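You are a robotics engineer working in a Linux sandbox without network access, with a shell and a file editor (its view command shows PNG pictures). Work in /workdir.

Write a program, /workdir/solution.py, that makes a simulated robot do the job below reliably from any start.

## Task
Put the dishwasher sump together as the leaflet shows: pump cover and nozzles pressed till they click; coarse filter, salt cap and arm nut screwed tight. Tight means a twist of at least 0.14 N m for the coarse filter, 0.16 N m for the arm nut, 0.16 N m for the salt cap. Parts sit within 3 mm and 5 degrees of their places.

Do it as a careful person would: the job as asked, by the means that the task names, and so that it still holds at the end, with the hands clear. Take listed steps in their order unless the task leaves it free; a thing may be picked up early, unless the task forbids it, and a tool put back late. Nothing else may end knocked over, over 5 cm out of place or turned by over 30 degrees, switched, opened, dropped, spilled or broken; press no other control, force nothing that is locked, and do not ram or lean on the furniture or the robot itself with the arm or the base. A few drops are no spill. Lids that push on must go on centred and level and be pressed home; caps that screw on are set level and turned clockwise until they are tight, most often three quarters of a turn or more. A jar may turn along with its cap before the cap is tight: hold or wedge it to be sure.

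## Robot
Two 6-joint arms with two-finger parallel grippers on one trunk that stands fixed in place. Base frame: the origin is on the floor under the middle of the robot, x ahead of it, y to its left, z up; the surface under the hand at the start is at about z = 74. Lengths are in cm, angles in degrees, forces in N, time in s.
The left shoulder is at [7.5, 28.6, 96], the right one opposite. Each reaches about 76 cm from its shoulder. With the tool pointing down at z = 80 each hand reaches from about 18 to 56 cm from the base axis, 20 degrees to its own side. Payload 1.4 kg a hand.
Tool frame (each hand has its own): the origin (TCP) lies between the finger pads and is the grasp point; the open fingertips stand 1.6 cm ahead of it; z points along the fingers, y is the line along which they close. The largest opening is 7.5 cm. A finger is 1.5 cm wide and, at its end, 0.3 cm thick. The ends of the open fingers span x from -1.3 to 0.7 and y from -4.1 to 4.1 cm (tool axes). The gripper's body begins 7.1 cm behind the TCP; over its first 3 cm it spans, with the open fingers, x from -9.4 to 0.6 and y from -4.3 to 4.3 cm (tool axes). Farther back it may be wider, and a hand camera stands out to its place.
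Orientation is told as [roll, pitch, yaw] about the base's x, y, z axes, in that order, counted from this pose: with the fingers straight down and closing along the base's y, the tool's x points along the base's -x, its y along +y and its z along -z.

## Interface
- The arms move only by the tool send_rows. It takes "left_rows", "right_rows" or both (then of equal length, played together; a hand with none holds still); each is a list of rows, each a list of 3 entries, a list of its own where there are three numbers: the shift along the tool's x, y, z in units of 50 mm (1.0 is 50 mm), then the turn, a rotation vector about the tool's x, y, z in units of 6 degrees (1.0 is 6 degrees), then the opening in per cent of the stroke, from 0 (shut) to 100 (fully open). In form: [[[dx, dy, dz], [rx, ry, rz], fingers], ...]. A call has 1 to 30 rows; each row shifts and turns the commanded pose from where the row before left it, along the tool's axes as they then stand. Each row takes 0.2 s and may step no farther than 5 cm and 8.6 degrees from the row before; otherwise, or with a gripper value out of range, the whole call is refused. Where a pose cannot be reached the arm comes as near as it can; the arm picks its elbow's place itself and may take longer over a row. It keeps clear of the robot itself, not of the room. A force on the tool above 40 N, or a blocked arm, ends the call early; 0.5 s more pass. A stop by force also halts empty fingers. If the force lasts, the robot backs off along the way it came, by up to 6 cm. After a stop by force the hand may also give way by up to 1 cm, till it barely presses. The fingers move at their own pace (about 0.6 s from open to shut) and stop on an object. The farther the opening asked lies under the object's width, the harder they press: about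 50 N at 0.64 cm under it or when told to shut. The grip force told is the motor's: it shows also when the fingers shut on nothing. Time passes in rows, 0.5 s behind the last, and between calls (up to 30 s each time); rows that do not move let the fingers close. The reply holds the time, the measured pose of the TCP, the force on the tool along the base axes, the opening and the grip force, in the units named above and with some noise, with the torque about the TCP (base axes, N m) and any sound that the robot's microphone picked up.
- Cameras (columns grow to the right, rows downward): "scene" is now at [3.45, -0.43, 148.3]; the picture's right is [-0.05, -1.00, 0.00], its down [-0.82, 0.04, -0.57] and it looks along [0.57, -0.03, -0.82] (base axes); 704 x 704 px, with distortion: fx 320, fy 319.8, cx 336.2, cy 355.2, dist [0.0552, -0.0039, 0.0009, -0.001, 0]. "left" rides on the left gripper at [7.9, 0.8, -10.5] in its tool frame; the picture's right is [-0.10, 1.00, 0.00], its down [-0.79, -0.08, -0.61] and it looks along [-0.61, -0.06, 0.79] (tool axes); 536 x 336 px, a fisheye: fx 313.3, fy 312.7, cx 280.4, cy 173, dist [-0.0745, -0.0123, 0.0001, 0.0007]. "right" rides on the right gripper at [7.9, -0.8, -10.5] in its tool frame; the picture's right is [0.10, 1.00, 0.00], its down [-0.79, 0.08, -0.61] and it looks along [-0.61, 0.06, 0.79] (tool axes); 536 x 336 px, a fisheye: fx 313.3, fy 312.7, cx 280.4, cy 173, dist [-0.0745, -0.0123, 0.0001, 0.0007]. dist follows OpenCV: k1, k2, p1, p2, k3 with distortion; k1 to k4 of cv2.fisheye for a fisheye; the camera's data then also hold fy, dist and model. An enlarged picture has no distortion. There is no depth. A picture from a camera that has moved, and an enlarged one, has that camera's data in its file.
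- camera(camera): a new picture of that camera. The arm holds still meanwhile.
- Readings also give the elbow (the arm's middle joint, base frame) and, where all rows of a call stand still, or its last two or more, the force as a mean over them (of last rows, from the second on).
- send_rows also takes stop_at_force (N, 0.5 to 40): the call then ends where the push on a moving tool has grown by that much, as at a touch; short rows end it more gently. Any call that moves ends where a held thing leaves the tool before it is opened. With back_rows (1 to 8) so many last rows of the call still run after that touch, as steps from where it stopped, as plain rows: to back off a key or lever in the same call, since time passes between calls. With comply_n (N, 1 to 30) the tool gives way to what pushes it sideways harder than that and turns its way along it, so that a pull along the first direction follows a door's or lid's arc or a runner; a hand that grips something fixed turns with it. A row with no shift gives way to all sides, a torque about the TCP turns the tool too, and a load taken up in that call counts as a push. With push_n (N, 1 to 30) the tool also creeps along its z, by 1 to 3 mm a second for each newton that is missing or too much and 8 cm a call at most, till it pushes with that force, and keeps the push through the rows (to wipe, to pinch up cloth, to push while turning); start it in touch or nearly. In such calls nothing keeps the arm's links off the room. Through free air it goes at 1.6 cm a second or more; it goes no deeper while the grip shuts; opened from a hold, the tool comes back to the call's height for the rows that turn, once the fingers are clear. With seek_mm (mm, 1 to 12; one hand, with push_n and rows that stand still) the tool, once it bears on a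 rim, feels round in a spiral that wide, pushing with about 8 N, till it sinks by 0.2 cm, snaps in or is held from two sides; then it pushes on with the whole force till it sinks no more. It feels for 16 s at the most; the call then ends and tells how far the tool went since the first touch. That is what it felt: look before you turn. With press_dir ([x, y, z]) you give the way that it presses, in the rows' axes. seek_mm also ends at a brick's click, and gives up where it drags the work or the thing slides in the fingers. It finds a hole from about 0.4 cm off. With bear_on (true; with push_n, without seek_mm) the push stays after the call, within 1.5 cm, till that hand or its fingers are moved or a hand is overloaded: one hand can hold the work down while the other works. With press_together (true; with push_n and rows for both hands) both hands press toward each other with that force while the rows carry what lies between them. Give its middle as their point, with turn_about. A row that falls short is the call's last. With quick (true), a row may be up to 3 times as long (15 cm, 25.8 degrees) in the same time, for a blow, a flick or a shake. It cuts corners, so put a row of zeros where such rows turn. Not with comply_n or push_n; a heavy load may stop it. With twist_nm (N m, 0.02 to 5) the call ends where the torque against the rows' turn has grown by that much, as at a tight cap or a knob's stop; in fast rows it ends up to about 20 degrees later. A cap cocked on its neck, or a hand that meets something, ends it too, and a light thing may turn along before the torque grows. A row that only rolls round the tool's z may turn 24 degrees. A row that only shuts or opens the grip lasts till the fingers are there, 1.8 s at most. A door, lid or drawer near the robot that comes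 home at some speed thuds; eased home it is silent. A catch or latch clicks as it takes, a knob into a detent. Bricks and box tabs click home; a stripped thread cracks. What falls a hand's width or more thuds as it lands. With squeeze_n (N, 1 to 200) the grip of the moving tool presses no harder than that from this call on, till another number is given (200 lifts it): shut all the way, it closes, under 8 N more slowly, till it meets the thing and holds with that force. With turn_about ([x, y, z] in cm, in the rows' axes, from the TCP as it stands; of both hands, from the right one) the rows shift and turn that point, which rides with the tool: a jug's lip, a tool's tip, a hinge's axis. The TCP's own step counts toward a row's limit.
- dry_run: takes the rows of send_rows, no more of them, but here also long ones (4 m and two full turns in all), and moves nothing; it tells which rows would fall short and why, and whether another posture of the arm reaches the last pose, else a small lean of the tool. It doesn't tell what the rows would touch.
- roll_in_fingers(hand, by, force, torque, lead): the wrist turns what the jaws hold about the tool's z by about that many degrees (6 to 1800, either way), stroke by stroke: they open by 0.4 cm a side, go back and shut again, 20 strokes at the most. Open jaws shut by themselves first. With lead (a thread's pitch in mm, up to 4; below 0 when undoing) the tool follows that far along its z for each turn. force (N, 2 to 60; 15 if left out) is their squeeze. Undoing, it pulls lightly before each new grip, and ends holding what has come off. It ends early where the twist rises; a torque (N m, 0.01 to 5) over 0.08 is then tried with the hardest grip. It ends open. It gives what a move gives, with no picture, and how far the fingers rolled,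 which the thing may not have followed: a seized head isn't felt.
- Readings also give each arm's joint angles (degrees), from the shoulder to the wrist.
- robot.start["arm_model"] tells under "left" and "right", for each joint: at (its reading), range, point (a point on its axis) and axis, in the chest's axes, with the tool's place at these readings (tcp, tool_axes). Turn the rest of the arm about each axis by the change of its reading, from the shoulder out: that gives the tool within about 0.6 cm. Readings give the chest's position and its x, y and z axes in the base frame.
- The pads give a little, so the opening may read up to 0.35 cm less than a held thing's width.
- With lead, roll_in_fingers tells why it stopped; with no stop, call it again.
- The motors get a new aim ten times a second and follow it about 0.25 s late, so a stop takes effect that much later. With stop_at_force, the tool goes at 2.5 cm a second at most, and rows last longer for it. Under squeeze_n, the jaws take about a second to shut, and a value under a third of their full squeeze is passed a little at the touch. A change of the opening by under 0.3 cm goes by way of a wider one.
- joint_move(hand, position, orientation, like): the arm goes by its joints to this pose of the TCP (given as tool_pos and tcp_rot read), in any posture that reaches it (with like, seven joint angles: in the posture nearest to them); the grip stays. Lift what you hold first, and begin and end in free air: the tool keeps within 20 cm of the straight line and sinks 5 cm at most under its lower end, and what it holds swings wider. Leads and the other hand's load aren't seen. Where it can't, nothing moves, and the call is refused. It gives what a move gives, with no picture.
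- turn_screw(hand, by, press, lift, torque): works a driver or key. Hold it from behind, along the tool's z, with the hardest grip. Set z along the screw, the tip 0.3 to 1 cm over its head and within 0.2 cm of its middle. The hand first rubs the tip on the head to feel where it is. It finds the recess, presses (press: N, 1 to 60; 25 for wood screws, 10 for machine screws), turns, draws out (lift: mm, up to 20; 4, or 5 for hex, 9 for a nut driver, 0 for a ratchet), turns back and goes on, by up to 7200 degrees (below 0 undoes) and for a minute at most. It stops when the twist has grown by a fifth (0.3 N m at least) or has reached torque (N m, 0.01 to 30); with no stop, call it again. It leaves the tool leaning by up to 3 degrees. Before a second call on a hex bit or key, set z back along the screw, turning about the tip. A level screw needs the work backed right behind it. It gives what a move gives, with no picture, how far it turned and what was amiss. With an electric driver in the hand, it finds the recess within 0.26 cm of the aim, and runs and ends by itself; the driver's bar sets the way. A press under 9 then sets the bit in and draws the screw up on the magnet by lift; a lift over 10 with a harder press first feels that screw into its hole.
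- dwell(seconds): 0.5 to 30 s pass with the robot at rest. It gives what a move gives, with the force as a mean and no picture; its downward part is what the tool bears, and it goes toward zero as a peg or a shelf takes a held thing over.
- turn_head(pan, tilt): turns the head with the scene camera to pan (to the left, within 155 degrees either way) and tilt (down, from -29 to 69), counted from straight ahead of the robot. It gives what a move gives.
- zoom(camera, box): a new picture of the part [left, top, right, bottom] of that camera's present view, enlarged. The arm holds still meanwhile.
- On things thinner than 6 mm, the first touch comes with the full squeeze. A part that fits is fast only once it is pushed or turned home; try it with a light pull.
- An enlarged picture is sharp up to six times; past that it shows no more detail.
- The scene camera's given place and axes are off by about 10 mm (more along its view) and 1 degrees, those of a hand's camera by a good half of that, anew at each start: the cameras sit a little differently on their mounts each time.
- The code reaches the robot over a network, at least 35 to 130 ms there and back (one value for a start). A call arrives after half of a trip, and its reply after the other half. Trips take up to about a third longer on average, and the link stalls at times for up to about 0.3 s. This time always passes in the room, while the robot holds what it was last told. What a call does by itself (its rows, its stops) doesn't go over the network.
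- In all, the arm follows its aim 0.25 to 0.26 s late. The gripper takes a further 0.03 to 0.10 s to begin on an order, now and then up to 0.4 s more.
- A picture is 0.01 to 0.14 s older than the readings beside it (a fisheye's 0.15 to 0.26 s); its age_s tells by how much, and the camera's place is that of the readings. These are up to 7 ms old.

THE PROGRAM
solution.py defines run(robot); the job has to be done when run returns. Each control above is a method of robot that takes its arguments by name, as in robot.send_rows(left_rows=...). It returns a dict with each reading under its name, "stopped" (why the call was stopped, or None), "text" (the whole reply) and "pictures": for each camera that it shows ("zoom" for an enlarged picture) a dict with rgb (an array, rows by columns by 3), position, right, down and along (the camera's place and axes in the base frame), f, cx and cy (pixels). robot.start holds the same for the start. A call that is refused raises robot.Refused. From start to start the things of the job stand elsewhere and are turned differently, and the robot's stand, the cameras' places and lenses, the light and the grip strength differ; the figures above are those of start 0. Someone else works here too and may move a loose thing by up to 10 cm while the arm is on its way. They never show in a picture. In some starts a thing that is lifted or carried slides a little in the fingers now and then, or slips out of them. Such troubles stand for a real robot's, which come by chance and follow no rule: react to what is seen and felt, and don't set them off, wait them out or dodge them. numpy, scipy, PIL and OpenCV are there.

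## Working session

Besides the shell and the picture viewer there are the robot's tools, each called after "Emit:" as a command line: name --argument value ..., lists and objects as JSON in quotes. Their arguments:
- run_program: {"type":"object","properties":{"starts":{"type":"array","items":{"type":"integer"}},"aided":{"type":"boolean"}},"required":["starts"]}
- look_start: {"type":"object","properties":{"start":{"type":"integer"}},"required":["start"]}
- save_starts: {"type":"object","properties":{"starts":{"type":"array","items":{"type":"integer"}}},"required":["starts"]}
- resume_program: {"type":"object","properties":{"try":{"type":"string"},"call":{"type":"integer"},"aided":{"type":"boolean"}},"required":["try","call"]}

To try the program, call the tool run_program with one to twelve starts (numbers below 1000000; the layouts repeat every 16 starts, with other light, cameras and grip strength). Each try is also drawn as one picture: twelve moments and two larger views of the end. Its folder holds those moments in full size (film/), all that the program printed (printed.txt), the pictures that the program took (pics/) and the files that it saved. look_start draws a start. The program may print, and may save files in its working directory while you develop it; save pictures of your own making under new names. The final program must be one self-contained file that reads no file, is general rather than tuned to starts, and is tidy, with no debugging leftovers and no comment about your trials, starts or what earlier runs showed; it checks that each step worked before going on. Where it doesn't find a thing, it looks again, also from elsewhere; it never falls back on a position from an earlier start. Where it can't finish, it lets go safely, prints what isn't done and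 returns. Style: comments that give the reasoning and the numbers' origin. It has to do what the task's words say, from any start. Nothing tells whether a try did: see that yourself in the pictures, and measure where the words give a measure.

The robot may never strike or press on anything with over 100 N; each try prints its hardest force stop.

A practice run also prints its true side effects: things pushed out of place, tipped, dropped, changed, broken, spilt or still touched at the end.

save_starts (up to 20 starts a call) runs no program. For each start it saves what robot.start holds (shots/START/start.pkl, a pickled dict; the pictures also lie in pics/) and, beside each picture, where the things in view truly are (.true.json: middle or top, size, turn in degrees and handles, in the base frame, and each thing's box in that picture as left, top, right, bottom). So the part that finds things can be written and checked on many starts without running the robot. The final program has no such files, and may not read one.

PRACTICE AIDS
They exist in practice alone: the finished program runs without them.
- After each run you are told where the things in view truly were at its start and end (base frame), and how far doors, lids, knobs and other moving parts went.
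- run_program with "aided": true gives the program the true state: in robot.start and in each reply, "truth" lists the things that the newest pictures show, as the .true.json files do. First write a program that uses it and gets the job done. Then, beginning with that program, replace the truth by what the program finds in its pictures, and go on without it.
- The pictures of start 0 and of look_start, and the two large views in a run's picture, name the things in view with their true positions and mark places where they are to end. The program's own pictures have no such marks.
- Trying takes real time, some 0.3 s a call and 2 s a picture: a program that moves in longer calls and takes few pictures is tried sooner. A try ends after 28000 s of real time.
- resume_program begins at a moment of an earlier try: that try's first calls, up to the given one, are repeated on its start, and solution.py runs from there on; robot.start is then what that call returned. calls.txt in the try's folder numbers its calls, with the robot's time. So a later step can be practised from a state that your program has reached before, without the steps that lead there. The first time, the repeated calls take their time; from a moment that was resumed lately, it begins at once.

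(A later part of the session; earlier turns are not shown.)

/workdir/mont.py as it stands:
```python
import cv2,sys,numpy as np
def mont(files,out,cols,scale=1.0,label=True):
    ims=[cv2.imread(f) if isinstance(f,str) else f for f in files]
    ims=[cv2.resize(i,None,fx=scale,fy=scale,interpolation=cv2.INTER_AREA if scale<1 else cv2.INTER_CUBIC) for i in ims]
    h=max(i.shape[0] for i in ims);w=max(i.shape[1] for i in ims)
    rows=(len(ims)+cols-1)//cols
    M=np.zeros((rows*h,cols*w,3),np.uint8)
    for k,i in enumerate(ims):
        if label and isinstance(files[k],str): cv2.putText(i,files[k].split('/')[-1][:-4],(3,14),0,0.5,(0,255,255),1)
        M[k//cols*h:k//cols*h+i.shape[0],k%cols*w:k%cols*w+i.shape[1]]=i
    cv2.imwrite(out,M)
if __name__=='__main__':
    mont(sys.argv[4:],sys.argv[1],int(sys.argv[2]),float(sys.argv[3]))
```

View /workdir/tmp/a.png

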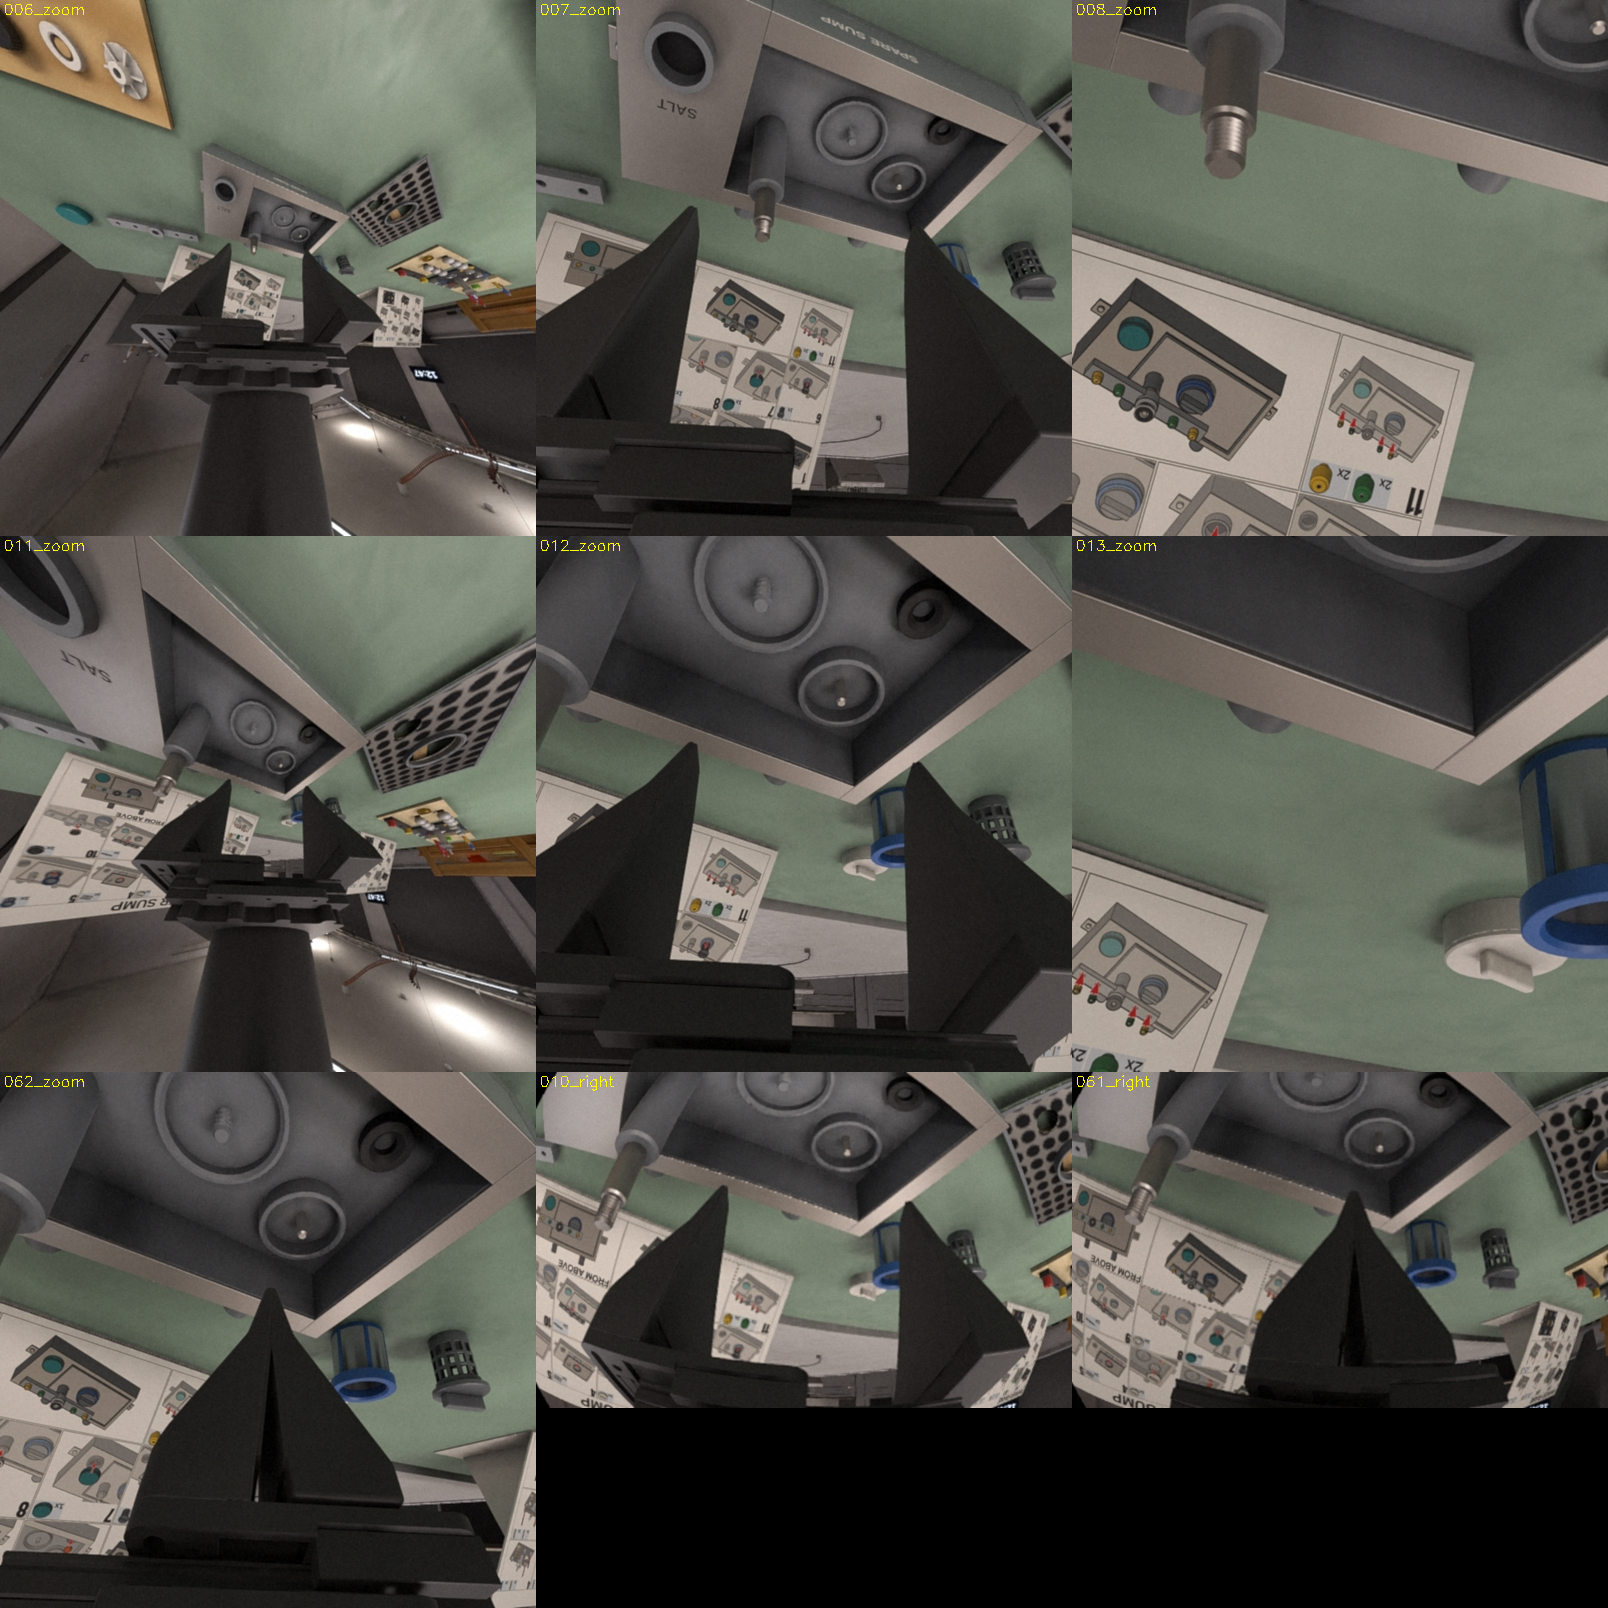

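```bash
cd /workdir; cat runs/002_start3/pics/006_zoom.json; cat > tmp/t.py <<'E'
import json,numpy as np
np.set_printoptions(precision=2,suppress=True)
def ray(c,u,v):
    return np.array(c['position']),np.array(c['along'])+np.array(c['right'])*(u-c['cx'])/c['f']+np.array(c['down'])*(v-c['cy'])/c['f']
def at(c,u,v,z):
    o,d=ray(c,u,v); return o+d*(z-o[2])/d[2]
c=json.load(open('runs/002_start3/pics/006_zoom.json'))
print(at(c,96,504,74),[at(c,82,459,z) for z in (78.5,79,79.5)])
Z=79
P=[at(c,*p,Z) for p in [(82,459),(671,386),(598,136),(72,193)]]
print(P)
o=np.mean(P,0); ex=P[1]-P[0]+P[2]-P[3]; ex/=np.linalg.norm(ex); ey=np.cross([0,0,1],ex); print(o,np.degrees(np.arctan2(ex[1],ex[0])))
def L(u,v,z): p=at(c,u,v,z)-o; return np.array([p@ex,p@ey,z-74])
for n,p in dict(a=(82,459,Z),b=(671,386,Z),c=(598,136,Z),d=(72,193,Z),i1=(111,422,Z),i2=(503,374,Z),i3=(458,178,Z),i4=(102,218,Z),
  pumpL=(134,303,75.6),pumpR=(229,297,75.6),pin=(180,294,76.2),pinb=(181,310,74.8),fL=(249,338,75.4),fR=(364,332,75.4),stud=(306,325,76.4),seatL=(151,403,75.4),seatR=(201,399,75.4),
  colbL=(395,292,74.8),colbR=(441,290,74.8),saltL=(542,316,80.2),saltR=(623,314,80.2),tabL=(41,354,74.3),tabL2=(43,393,74.3),bolt=(59,369,74.6)).items(): print(n,L(*p))
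for z in range(82,90): print(z,L(423,207,z),L(426,173,z),L(427,155,z))
E
python3 tmp/t.py
```

```text
{"position": [3.89, -1.15, 148.92], "right": [-0.1346, -0.9909, 0.0], "down": [-0.7689, 0.1045, -0.6307], "along": [0.625, -0.0849, -0.776], "f": 1614.6, "cx": 329.5, "cy": 90.9, "age_s": 0.02}[39.68  5.65 74.  ] [array([39.9,  5.8, 78.5]), array([39.64,  5.75, 79.  ]), array([39.39,  5.7 , 79.5 ])]
[array([39.64,  5.75, 79.  ]), array([ 39.66, -22.75,  79.  ]), array([ 55.09, -22.89,  79.  ]), array([55.12,  5.68, 79.  ])]
[47.38 -8.55 79.  ] -90.01529538497094
a [-14.3   -7.74   5.  ]
b [14.2  -7.71  5.  ]
c [14.34  7.71  5.  ]
d [-14.24   7.74   5.  ]
i1 [-12.85  -6.     5.  ]
i2 [ 6.25 -5.97  5.  ]
i3 [6.25 5.96 5.  ]
i4 [-12.73   5.91   5.  ]
pumpL [-11.57   2.63   1.6 ]
pumpR [-6.56  2.33  1.6 ]
pin [-9.1   2.48  2.2 ]
pinb [-9.16  2.36  0.8 ]
fL [-5.76 -0.18  1.4 ]
fR [ 0.24 -0.63  1.4 ]
stud [-2.78 -0.4   2.4 ]
seatL [-11.07  -3.27   1.4 ]
seatR [-8.54 -3.38  1.4 ]
colbL [2.32 1.94 0.8 ]
colbR [4.79 1.73 0.8 ]
saltL [ 8.57 -3.71  6.2 ]
saltR [12.55 -4.13  6.2 ]
tabL [-16.67   0.98   0.3 ]
tabL2 [-16.62  -1.34   0.3 ]
bolt [-15.73  -0.22   0.6 ]
82 [3.58 2.29 8.  ] [4.09 4.37 8.  ] [4.34 5.5  8.  ]
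83 [3.41 1.61 9.  ] [3.92 3.65 9.  ] [4.17 4.76 9.  ]
84 [ 3.25  0.92 10.  ] [ 3.75  2.94 10.  ] [ 3.99  4.03 10.  ]
85 [ 3.09  0.24 11.  ] [ 3.58  2.22 11.  ] [ 3.82  3.3  11.  ]
86 [ 2.92 -0.44 12.  ] [ 3.41  1.51 12.  ] [ 3.64  2.57 12.  ]
87 [ 2.76 -1.13 13.  ] [ 3.23  0.79 13.  ] [ 3.47  1.83 13.  ]
88 [ 2.59 -1.81 14.  ] [ 3.06  0.07 14.  ] [ 3.29  1.1  14.  ]
89 [ 2.43 -2.5  15.  ] [ 2.89 -0.64 15.  ] [ 3.11  0.37 15.  ]
```

```bash
cd /workdir; mkdir -p src dev; cat > dev/base.py <<'E'
import cv2, numpy as np, time, os, sys, pickle, json, glob
from scipy.spatial.transform import Rotation as Rot
np.set_printoptions(precision=2,suppress=True,linewidth=170)
R0=np.diag([-1.,1,-1])
def rot(rpy): return Rot.from_euler('xyz',rpy,degrees=True).as_matrix()@R0
def expm(v): return cv2.Rodrigues(np.asarray(v,float))[0]
def logm(R): return Rot.from_matrix(R).as_rotvec()
def frame(R=None,p=(0,0,0)):
    T=np.eye(4)
    if R is not None: T[:3,:3]=R
    T[:3,3]=p; return T
inv=np.linalg.inv
class Logged:
    """logs every call and reply (without rgb)"""
    def __init__(s,robot):
        s.r=robot; s.start=robot.start; s.Refused=robot.Refused; s.f=open('log.pkl','wb'); s.n=0; s.put('start',{},robot.start)
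    def put(s,name,k,r):
        r=dict(r); r['pictures']={c:{a:b for a,b in p.items() if a!='rgb'} for c,p in r.get('pictures',{}).items()}
        pickle.dump((s.n,name,k,r),s.f); s.f.flush()
    def __getattr__(s,name):
        def f(**k):
            r=getattr(s.r,name)(**k); s.n+=1; s.put(name,k,r); return r
        return f
def load(run):
    L=[]
    with open(run+'/log.pkl','rb') as f:
        while True:
            try: L.append(pickle.load(f))
            except EOFError: break
    files=sorted(glob.glob(run+'/pics/*.png'),key=lambda x:int(os.path.basename(x).split('_')[0]))
    n=sum(len(e[3]['pictures']) for e in L[1:])
    files=files[len(files)-n:]; i=0
    for e in L[1:]:
        for p in e[3]['pictures'].values():
            p['file']=files[i]; i+=1
    return L
class Kin:
    def __init__(s,start,h):
        m=start['arm_model'][h]; j=[0,1,3,4,5,6]; c=np.array(start['chest position'])
        s.at=np.radians(m['at'])[j]; s.rng=np.radians(m['range'])[j]; s.pt=np.array(m['point'])[j]+c
        s.ax=np.array(m['axis'])[j]; s.ax/=np.linalg.norm(s.ax,axis=1)[:,None]
        u,_,v=np.linalg.svd(np.array(m['tool_axes']).T); s.T0=frame(u@v,np.array(m['tcp'])+c)
    def fk(s,q,jac=False):
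        T=np.eye(4); A=[];P=[]
        for a,p,d in zip(s.ax,s.pt,q-s.at):
            A.append(T[:3,:3]@a); P.append(T[:3,:3]@p+T[:3,3]); R=expm(a*d); T=T@frame(R,p-R@p)
        T=T@s.T0
        if not jac: return T
        A=np.array(A); return T,np.vstack([np.cross(A,T[:3,3]-np.array(P)).T,A.T])
    def ik(s,G,q):
        q=np.array(q)
        for i in range(40):
            T,J=s.fk(q,True); e=np.r_[G[:3,3]-T[:3,3],20*logm(G[:3,:3]@T[:3,:3].T)]; J[3:]*=20
            if np.abs(e).max()<1e-4: break
            d=np.linalg.solve(J.T@J+0.05*np.eye(6),J.T@e); q=np.clip(q+d*min(1,0.4/np.abs(d).max()),*s.rng.T)
        return q,np.linalg.norm(e)
class Simple:
    def __init__(s,robot):
        s.r=Logged(robot); s.last=robot.start; s.kin={h:Kin(robot.start,h) for h in('left','right')}; s.cmd={h:s.pose(h) for h in s.kin}; s.g={h:100 for h in s.kin}
    def pose(s,h): return frame(rot(s.last[h+'_tcp_rot']),s.last[h+'_tool_pos'])
    def q(s,h): return np.radians(s.last[h+'_joint angles'])[[0,1,3,4,5,6]]
    def path(s,h,Ts,**k):
        for i in range(0,len(Ts),30):
            rows=[]
            for T in Ts[i:i+30]:
                D=inv(s.cmd[h])@T; s.cmd[h]=T; rows.append([list(D[:3,3]/5),list(np.degrees(logm(D[:3,:3]))/6),s.g[h]])
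            s.last=s.r.send_rows(**{h+'_rows':rows},**k)
            if s.last['stopped']: print('STOPPED',s.last['stopped']); s.cmd[h]=s.pose(h); break
        return s.last
    def go(s,h,G,step=2.5,**k):
        A=s.cmd[h]; rv=logm(A[:3,:3].T@G[:3,:3]); d=G[:3,3]-A[:3,3]
        n=int(max(np.linalg.norm(d)/step,np.degrees(np.linalg.norm(rv))/7))+1
        return s.path(h,[frame(A[:3,:3]@expm(rv*t),A[:3,3]+d*t) for t in np.arange(1,n+1)/n],**k)
def tool(h,p,tilt,roll):
    b=np.array([6,30 if h=='left' else -30]); az=np.arctan2(p[1]-b[1],p[0]-b[0])
    return frame(expm([0,0,az])@expm([0,-np.radians(tilt),0])@expm([0,0,np.radians(roll)])@R0,p)
E
cat > solution.py <<'E'
import sys; sys.path.insert(0,'/workdir/dev')
from base import *
def run(robot):
    S=Simple(robot); W=[90,0,470,336]
    def at(h,p,tilt,roll,boxes=[W]):
        G=tool(h,p,tilt,roll); q,e=S.kin[h].ik(G,S.q(h))
        if e>0.01: print('unreach',h,p,tilt,roll); return
        S.go(h,G); r=S.path(h,[G])
        print(h,p,tilt,roll,S.pose(h)[:3,3]-p,S.kin[h].fk(S.q(h))[:3,3]-S.pose(h)[:3,3],np.degrees(S.q(h)-q),r[h+'_ft_force'])
        for b in boxes: S.r.zoom(camera=h,box=b)
    S.r.zoom(camera='scene',box=[280,340,400,460]); S.r.zoom(camera='scene',box=[190,270,510,520])
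    h='right'
    for a in [((48,-9,93),20,0),((48,-4,92),20,50),((46,-4,91),15,100),((48,-4,92),20,-50),((46,-4,91),15,-100),((49,1,90),25,0),((49,1,81),20,0),((45,1,81),10,-40),((45,1,90),10,0),((44,-18,90),0,0),((44,-18,84),0,30),((44,-18,92),0,-100),((49,-12,92),5,80),((49,-12,92),5,-80),
      ((38,-34,84),0,0),((38,-32,80),0,60),((38,-38,80),0,-60),((35,-43,80),0,0),((39,-43,80),0,90),((39,-43,86),0,0),((63,-35,82),40,0),((62,-46,82),45,0),((30,-45,98),0,0)]:
        at(h,*a,boxes=[W] if a[0][1]>-30 else [W,[190,0,370,180]])
    h='left'
    for a in [((40,10,95),10,0),((47,-4,93),25,0),((46,-2,92),20,50),((46,-2,91),15,100),((46,-2,92),20,-50),((46,-2,91),15,-100),((49,1,81),20,0),((45,2,90),10,-40),
      ((40,20,88),0,0),((40,19,82),0,-60),((40,19,82),0,60),((45,20,90),0,0),((60,16,85),35,0),((57,24,86),30,0),((56,20,86),25,70),((56,20,86),25,-70),((70,21,88),48,0),((60,22,95),45,0),((30,30,98),0,0)]:
        at(h,*a,boxes=[W] if a[0][1]<15 else [W,[190,0,370,180]])
E
```

```text
(no output)
```

Emit:
run_program --starts '[3]'

```text
start 3: the program ran to its end; ended at 150 s after 145 calls; force stops 0; side effects: none; picture: runs/005_start3/film.png
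truly, at the start (base frame, cm): pump impeller middle [38.3, -30.4, 76.3], turned -84.0 degrees; valve ball middle [39.8, -45.5, 76.0], turned 6.0 degrees; flat sieve middle [38.2, 20.3, 76.0], turned -104.0 degrees; fine filter middle [60.7, 15.3, 77.0], turned -93.0 degrees; thrust ring middle [38.8, -35.8, 75.7], turned -84.0 degrees; nozzle arm middle [64.8, -34.7, 75.0], turned -86.0 degrees; pump cover middle [73.0, 21.4, 75.5], turned -105.0 degrees; coarse filter middle [56.6, 23.4, 77.6], turned -72.0 degrees; arm nut middle [39.3, -40.9, 76.0], turned -84.0 degrees; yellow nozzle middle [32.8, -40.7, 75.6], turned -84.0 degrees; green nozzle middle [31.8, -30.7, 75.6], turned -84.0 degrees; green nozzle middle [33.3, -45.7, 75.6], turned -84.0 degrees; yellow nozzle middle [32.3, -35.7, 75.6], turned -84.0 degrees; salt cap middle [66.6, -51.8, 74.9], turned -72.0 degrees; sieve rest middle [38.5, 21.5, 74.7], turned -104.0 degrees; peg board middle [36.5, -37.8, 74.9], turned -84.0 degrees
truly, at the end (base frame, cm): pump impeller middle [38.3, -30.4, 76.3], turned -84.0 degrees; valve ball middle [39.8, -45.5, 76.0], turned 6.0 degrees; flat sieve middle [38.2, 20.3, 76.0], turned -104.0 degrees; fine filter middle [60.7, 15.3, 77.0], turned -93.0 degrees; thrust ring middle [38.8, -35.8, 75.7], turned -84.0 degrees; nozzle arm middle [64.8, -34.7, 75.0], turned -86.0 degrees; pump cover middle [73.0, 21.4, 75.5], turned -105.0 degrees; coarse filter middle [56.6, 23.4, 77.6], turned -72.0 degrees; arm nut middle [39.3, -40.9, 76.0], turned -84.0 degrees; yellow nozzle middle [32.8, -40.7, 75.6], turned -84.0 degrees; green nozzle middle [31.8, -30.7, 75.6], turned -84.0 degrees; green nozzle middle [33.3, -45.7, 75.6], turned -84.0 degrees; yellow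 nozzle middle [32.3, -35.7, 75.6], turned -84.0 degrees; salt cap middle [66.6, -51.8, 74.9], turned -72.0 degrees; peg board middle [36.5, -37.8, 74.9], turned -84.0 degrees; sieve rest middle [38.5, 21.5, 74.7], turned -104.0 degrees
0.3, 0.9]
right (62, -46, 82) 45 0 [-0.01  0.22  0.06] [-0.01  0.04 -0.07] [ 0.26 -0.07  0.03  0.25  0.12  0.22] [-0.2, -0.6, 1.1]
right (30, -45, 98) 0 0 [ 0.08  0.29 -0.24] [ 0.01  0.01 -0.03] [ 0.43  0.21  0.42 -0.22 -0.19  0.43] [-0.1, 0.0, -1.1]
left (40, 10, 95) 10 0 [-0.08  0.17 -0.04] [-0.    0.   -0.02] [-0.19 -0.39  0.72 -0.33 -0.01  0.27] [-2.6, 1.6, -0.5]
left (47, -4, 93) 25 0 [0.15 0.13 0.08] [-0.    0.    0.01] [-0.18 -0.5   0.8  -0.69  0.09 -0.02] [-2.8, 3.3, -0.4]
left (46, -2, 92) 20 50 [-0.03  0.01 -0.27] [ 0.02  0.05 -0.06] [ 0.02  0.35  0.05 -0.03  0.15 -0.27] [1.9, -2.0, 0.9]
left (46, -2, 91) 15 100 [-0.04 -0.08 -0.26] [0.02 0.04 0.04] [ 0.08  0.04  0.43 -0.53  0.07 -0.15] [2.4, -2.0, 0.7]
left (46, -2, 92) 20 -50 [ 0.01  0.16 -0.37] [ 0.03  0.05 -0.05] [-0.17  0.14  0.65 -0.44  0.13  0.13] [1.9, -0.7, -0.2]
left (46, -2, 91) 15 -100 [ 0.04  0.01 -0.37] [-0.08 -0.01 -0.08] [-0.02  0.24  0.54 -0.64 -0.19  0.41] [1.8, -1.6, -0.2]
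left (49, 1, 81) 20 0 [ 0.17 -0.17  0.34] [-0.02  0.01 -0.01] [ 0.09 -0.31 -0.1  -0.18  0.09 -0.02] [-0.2, -0.6, 0.7]
left (45, 2, 90) 10 -40 [ 0.1   0.02 -0.57] [-0.01  0.01 -0.  ] [-0.23  0.18  0.94 -1.13 -0.29  0.39] [1.8, -1.1, -0.1]
left (40, 20, 88) 0 0 [-0.08  0.05 -0.12] [-0.02  0.03 -0.05] [-0.01  0.12  0.25 -0.07 -0.   -0.53] [2.7, -1.3, -1.1]
left (40, 19, 82) 0 -60 [ 0.09  0.01 -0.18] [-0.   -0.01 -0.  ] [-0.08  0.22  0.1  -0.51 -0.    0.24] [1.5, -0.7, -0.5]
left (40, 19, 82) 0 60 [-0.03 -0.09 -0.33] [ 0.02 -0.02 -0.03] [ 0.17  0.52  0.09 -0.5  -0.   -0.01] [1.4, -0.8, 0.2]
left (45, 20, 90) 0 0 [ 0.06  0.07 -0.1 ] [-0.   -0.01  0.  ] [-0.1  -0.21  0.53 -0.61  0.1   0.37] [0.9, -0.2, 0.8]
left (60, 16, 85) 35 0 [-0.21  0.22  0.2 ] [ 0.02  0.03 -0.02] [-0.15 -0.72  0.87 -0.15  0.18  0.08] [-1.7, -0.2, -0.4]
left (57, 24, 86) 30 0 [ 0.24 -0.03 -0.19] [-0.03 -0.   -0.08] [ 0.07  0.59 -0.33 -0.35  0.18 -0.02] [2.5, -0.7, -0.3]
left (56, 20, 86) 25 70 [ 0.    0.09 -0.25] [-0.01 -0.01 -0.05] [-0.03  0.33  0.06 -0.17  0.18 -0.01] [2.7, 0.0, 0.2]
left (56, 20, 86) 25 -70 [ 0.01  0.08 -0.44] [0.01 0.02 0.02] [-0.13  0.82 -0.63  0.42 -0.01  0.46] [2.9, -1.6, -0.2]
left (70, 21, 88) 48 0 [ 0.02 -0.16  0.25] [-0.02  0.    0.02] [ 0.08 -0.47  0.51 -0.43 -0.32 -0.32] [-3.6, 0.7, -0.4]
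left (60, 22, 95) 45 0 [ 0.01  0.   -0.42] [0.01 0.02 0.02] [-0.05  0.18  0.62 -0.8  -0.02  0.18] [2.6, -0.3, -0.2]
left (30, 30, 98) 0 0 [-0.08 -0.17 -0.21] [0.01 0.03 0.01] [ 0.06  0.05  0.43 -0.28 -0.3   0.36] [0.6, -0.8, 0.4]
```

```bash
cd /workdir; R=$(ls -d runs/* | tail -1); echo $R; python3 mont.py tmp/a.png 8 0.42 $R/pics/*zoom.png
```

```text
runs/005_start3
```

View /workdir/tmp/a.png

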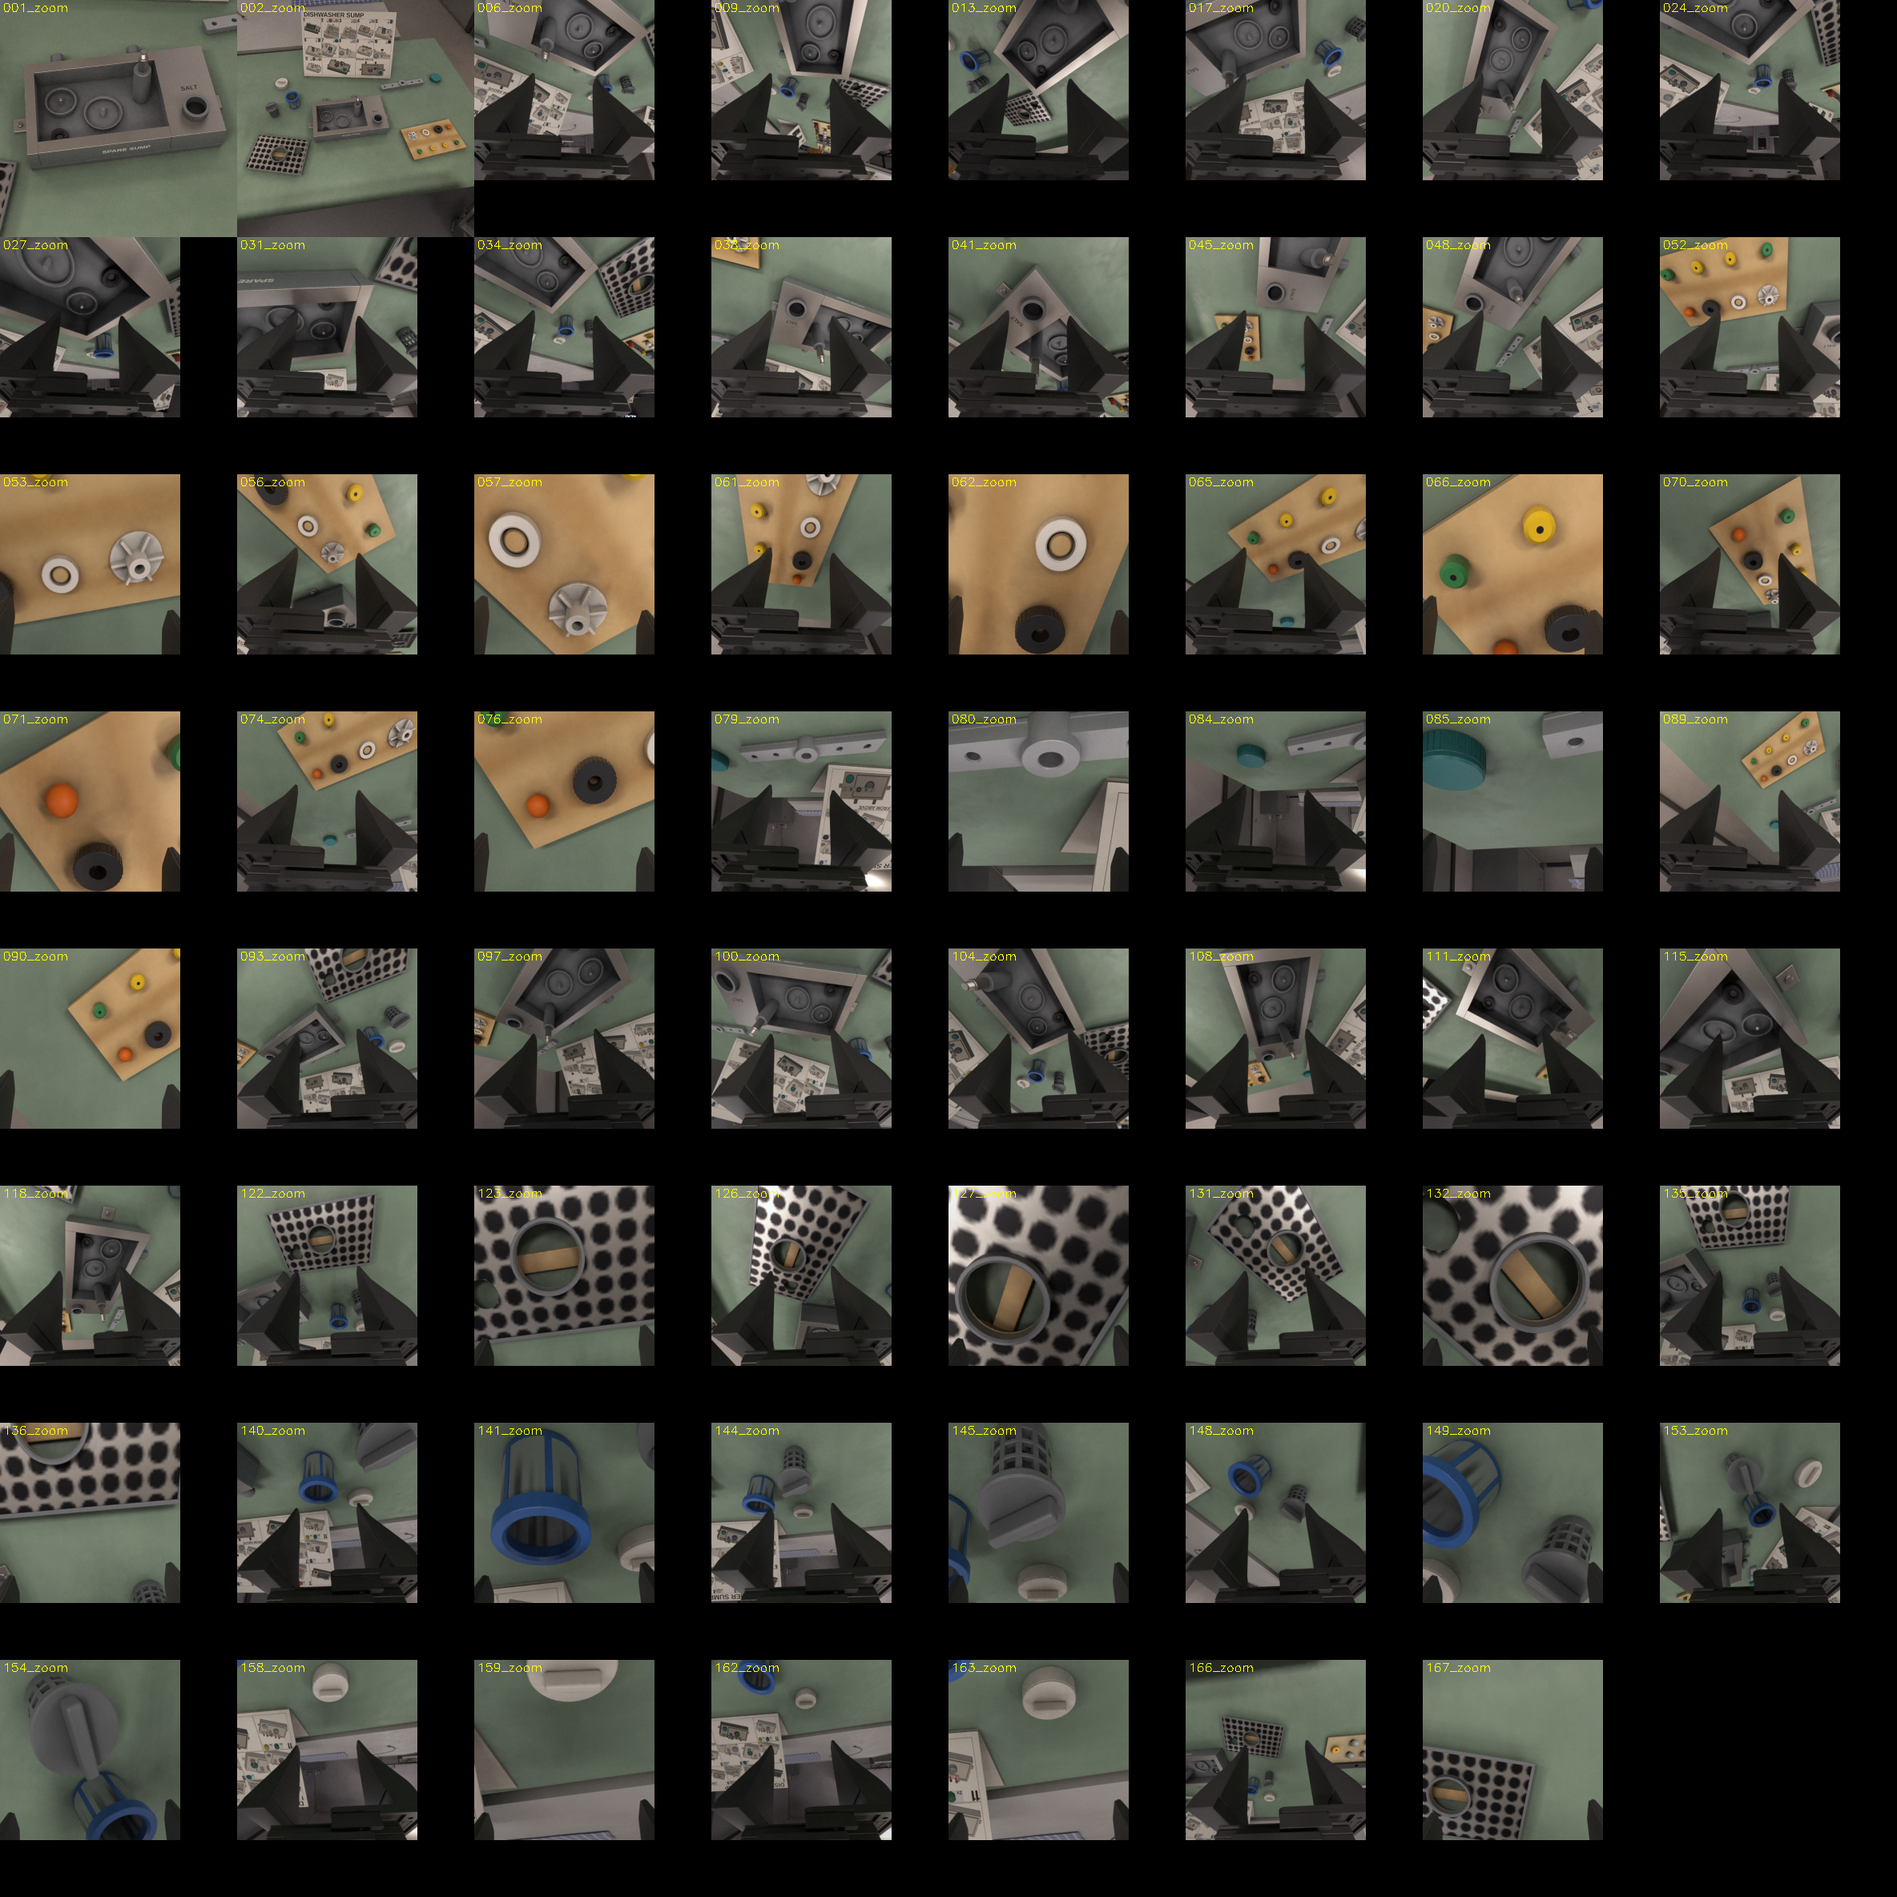

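```bash
cd /workdir; R=runs/005_start3/pics; python3 mont.py tmp/a.png 3 0.95 $R/{027,057,066,080,085,127,141,145,163}_zoom.png
```

```text
(no output)
```

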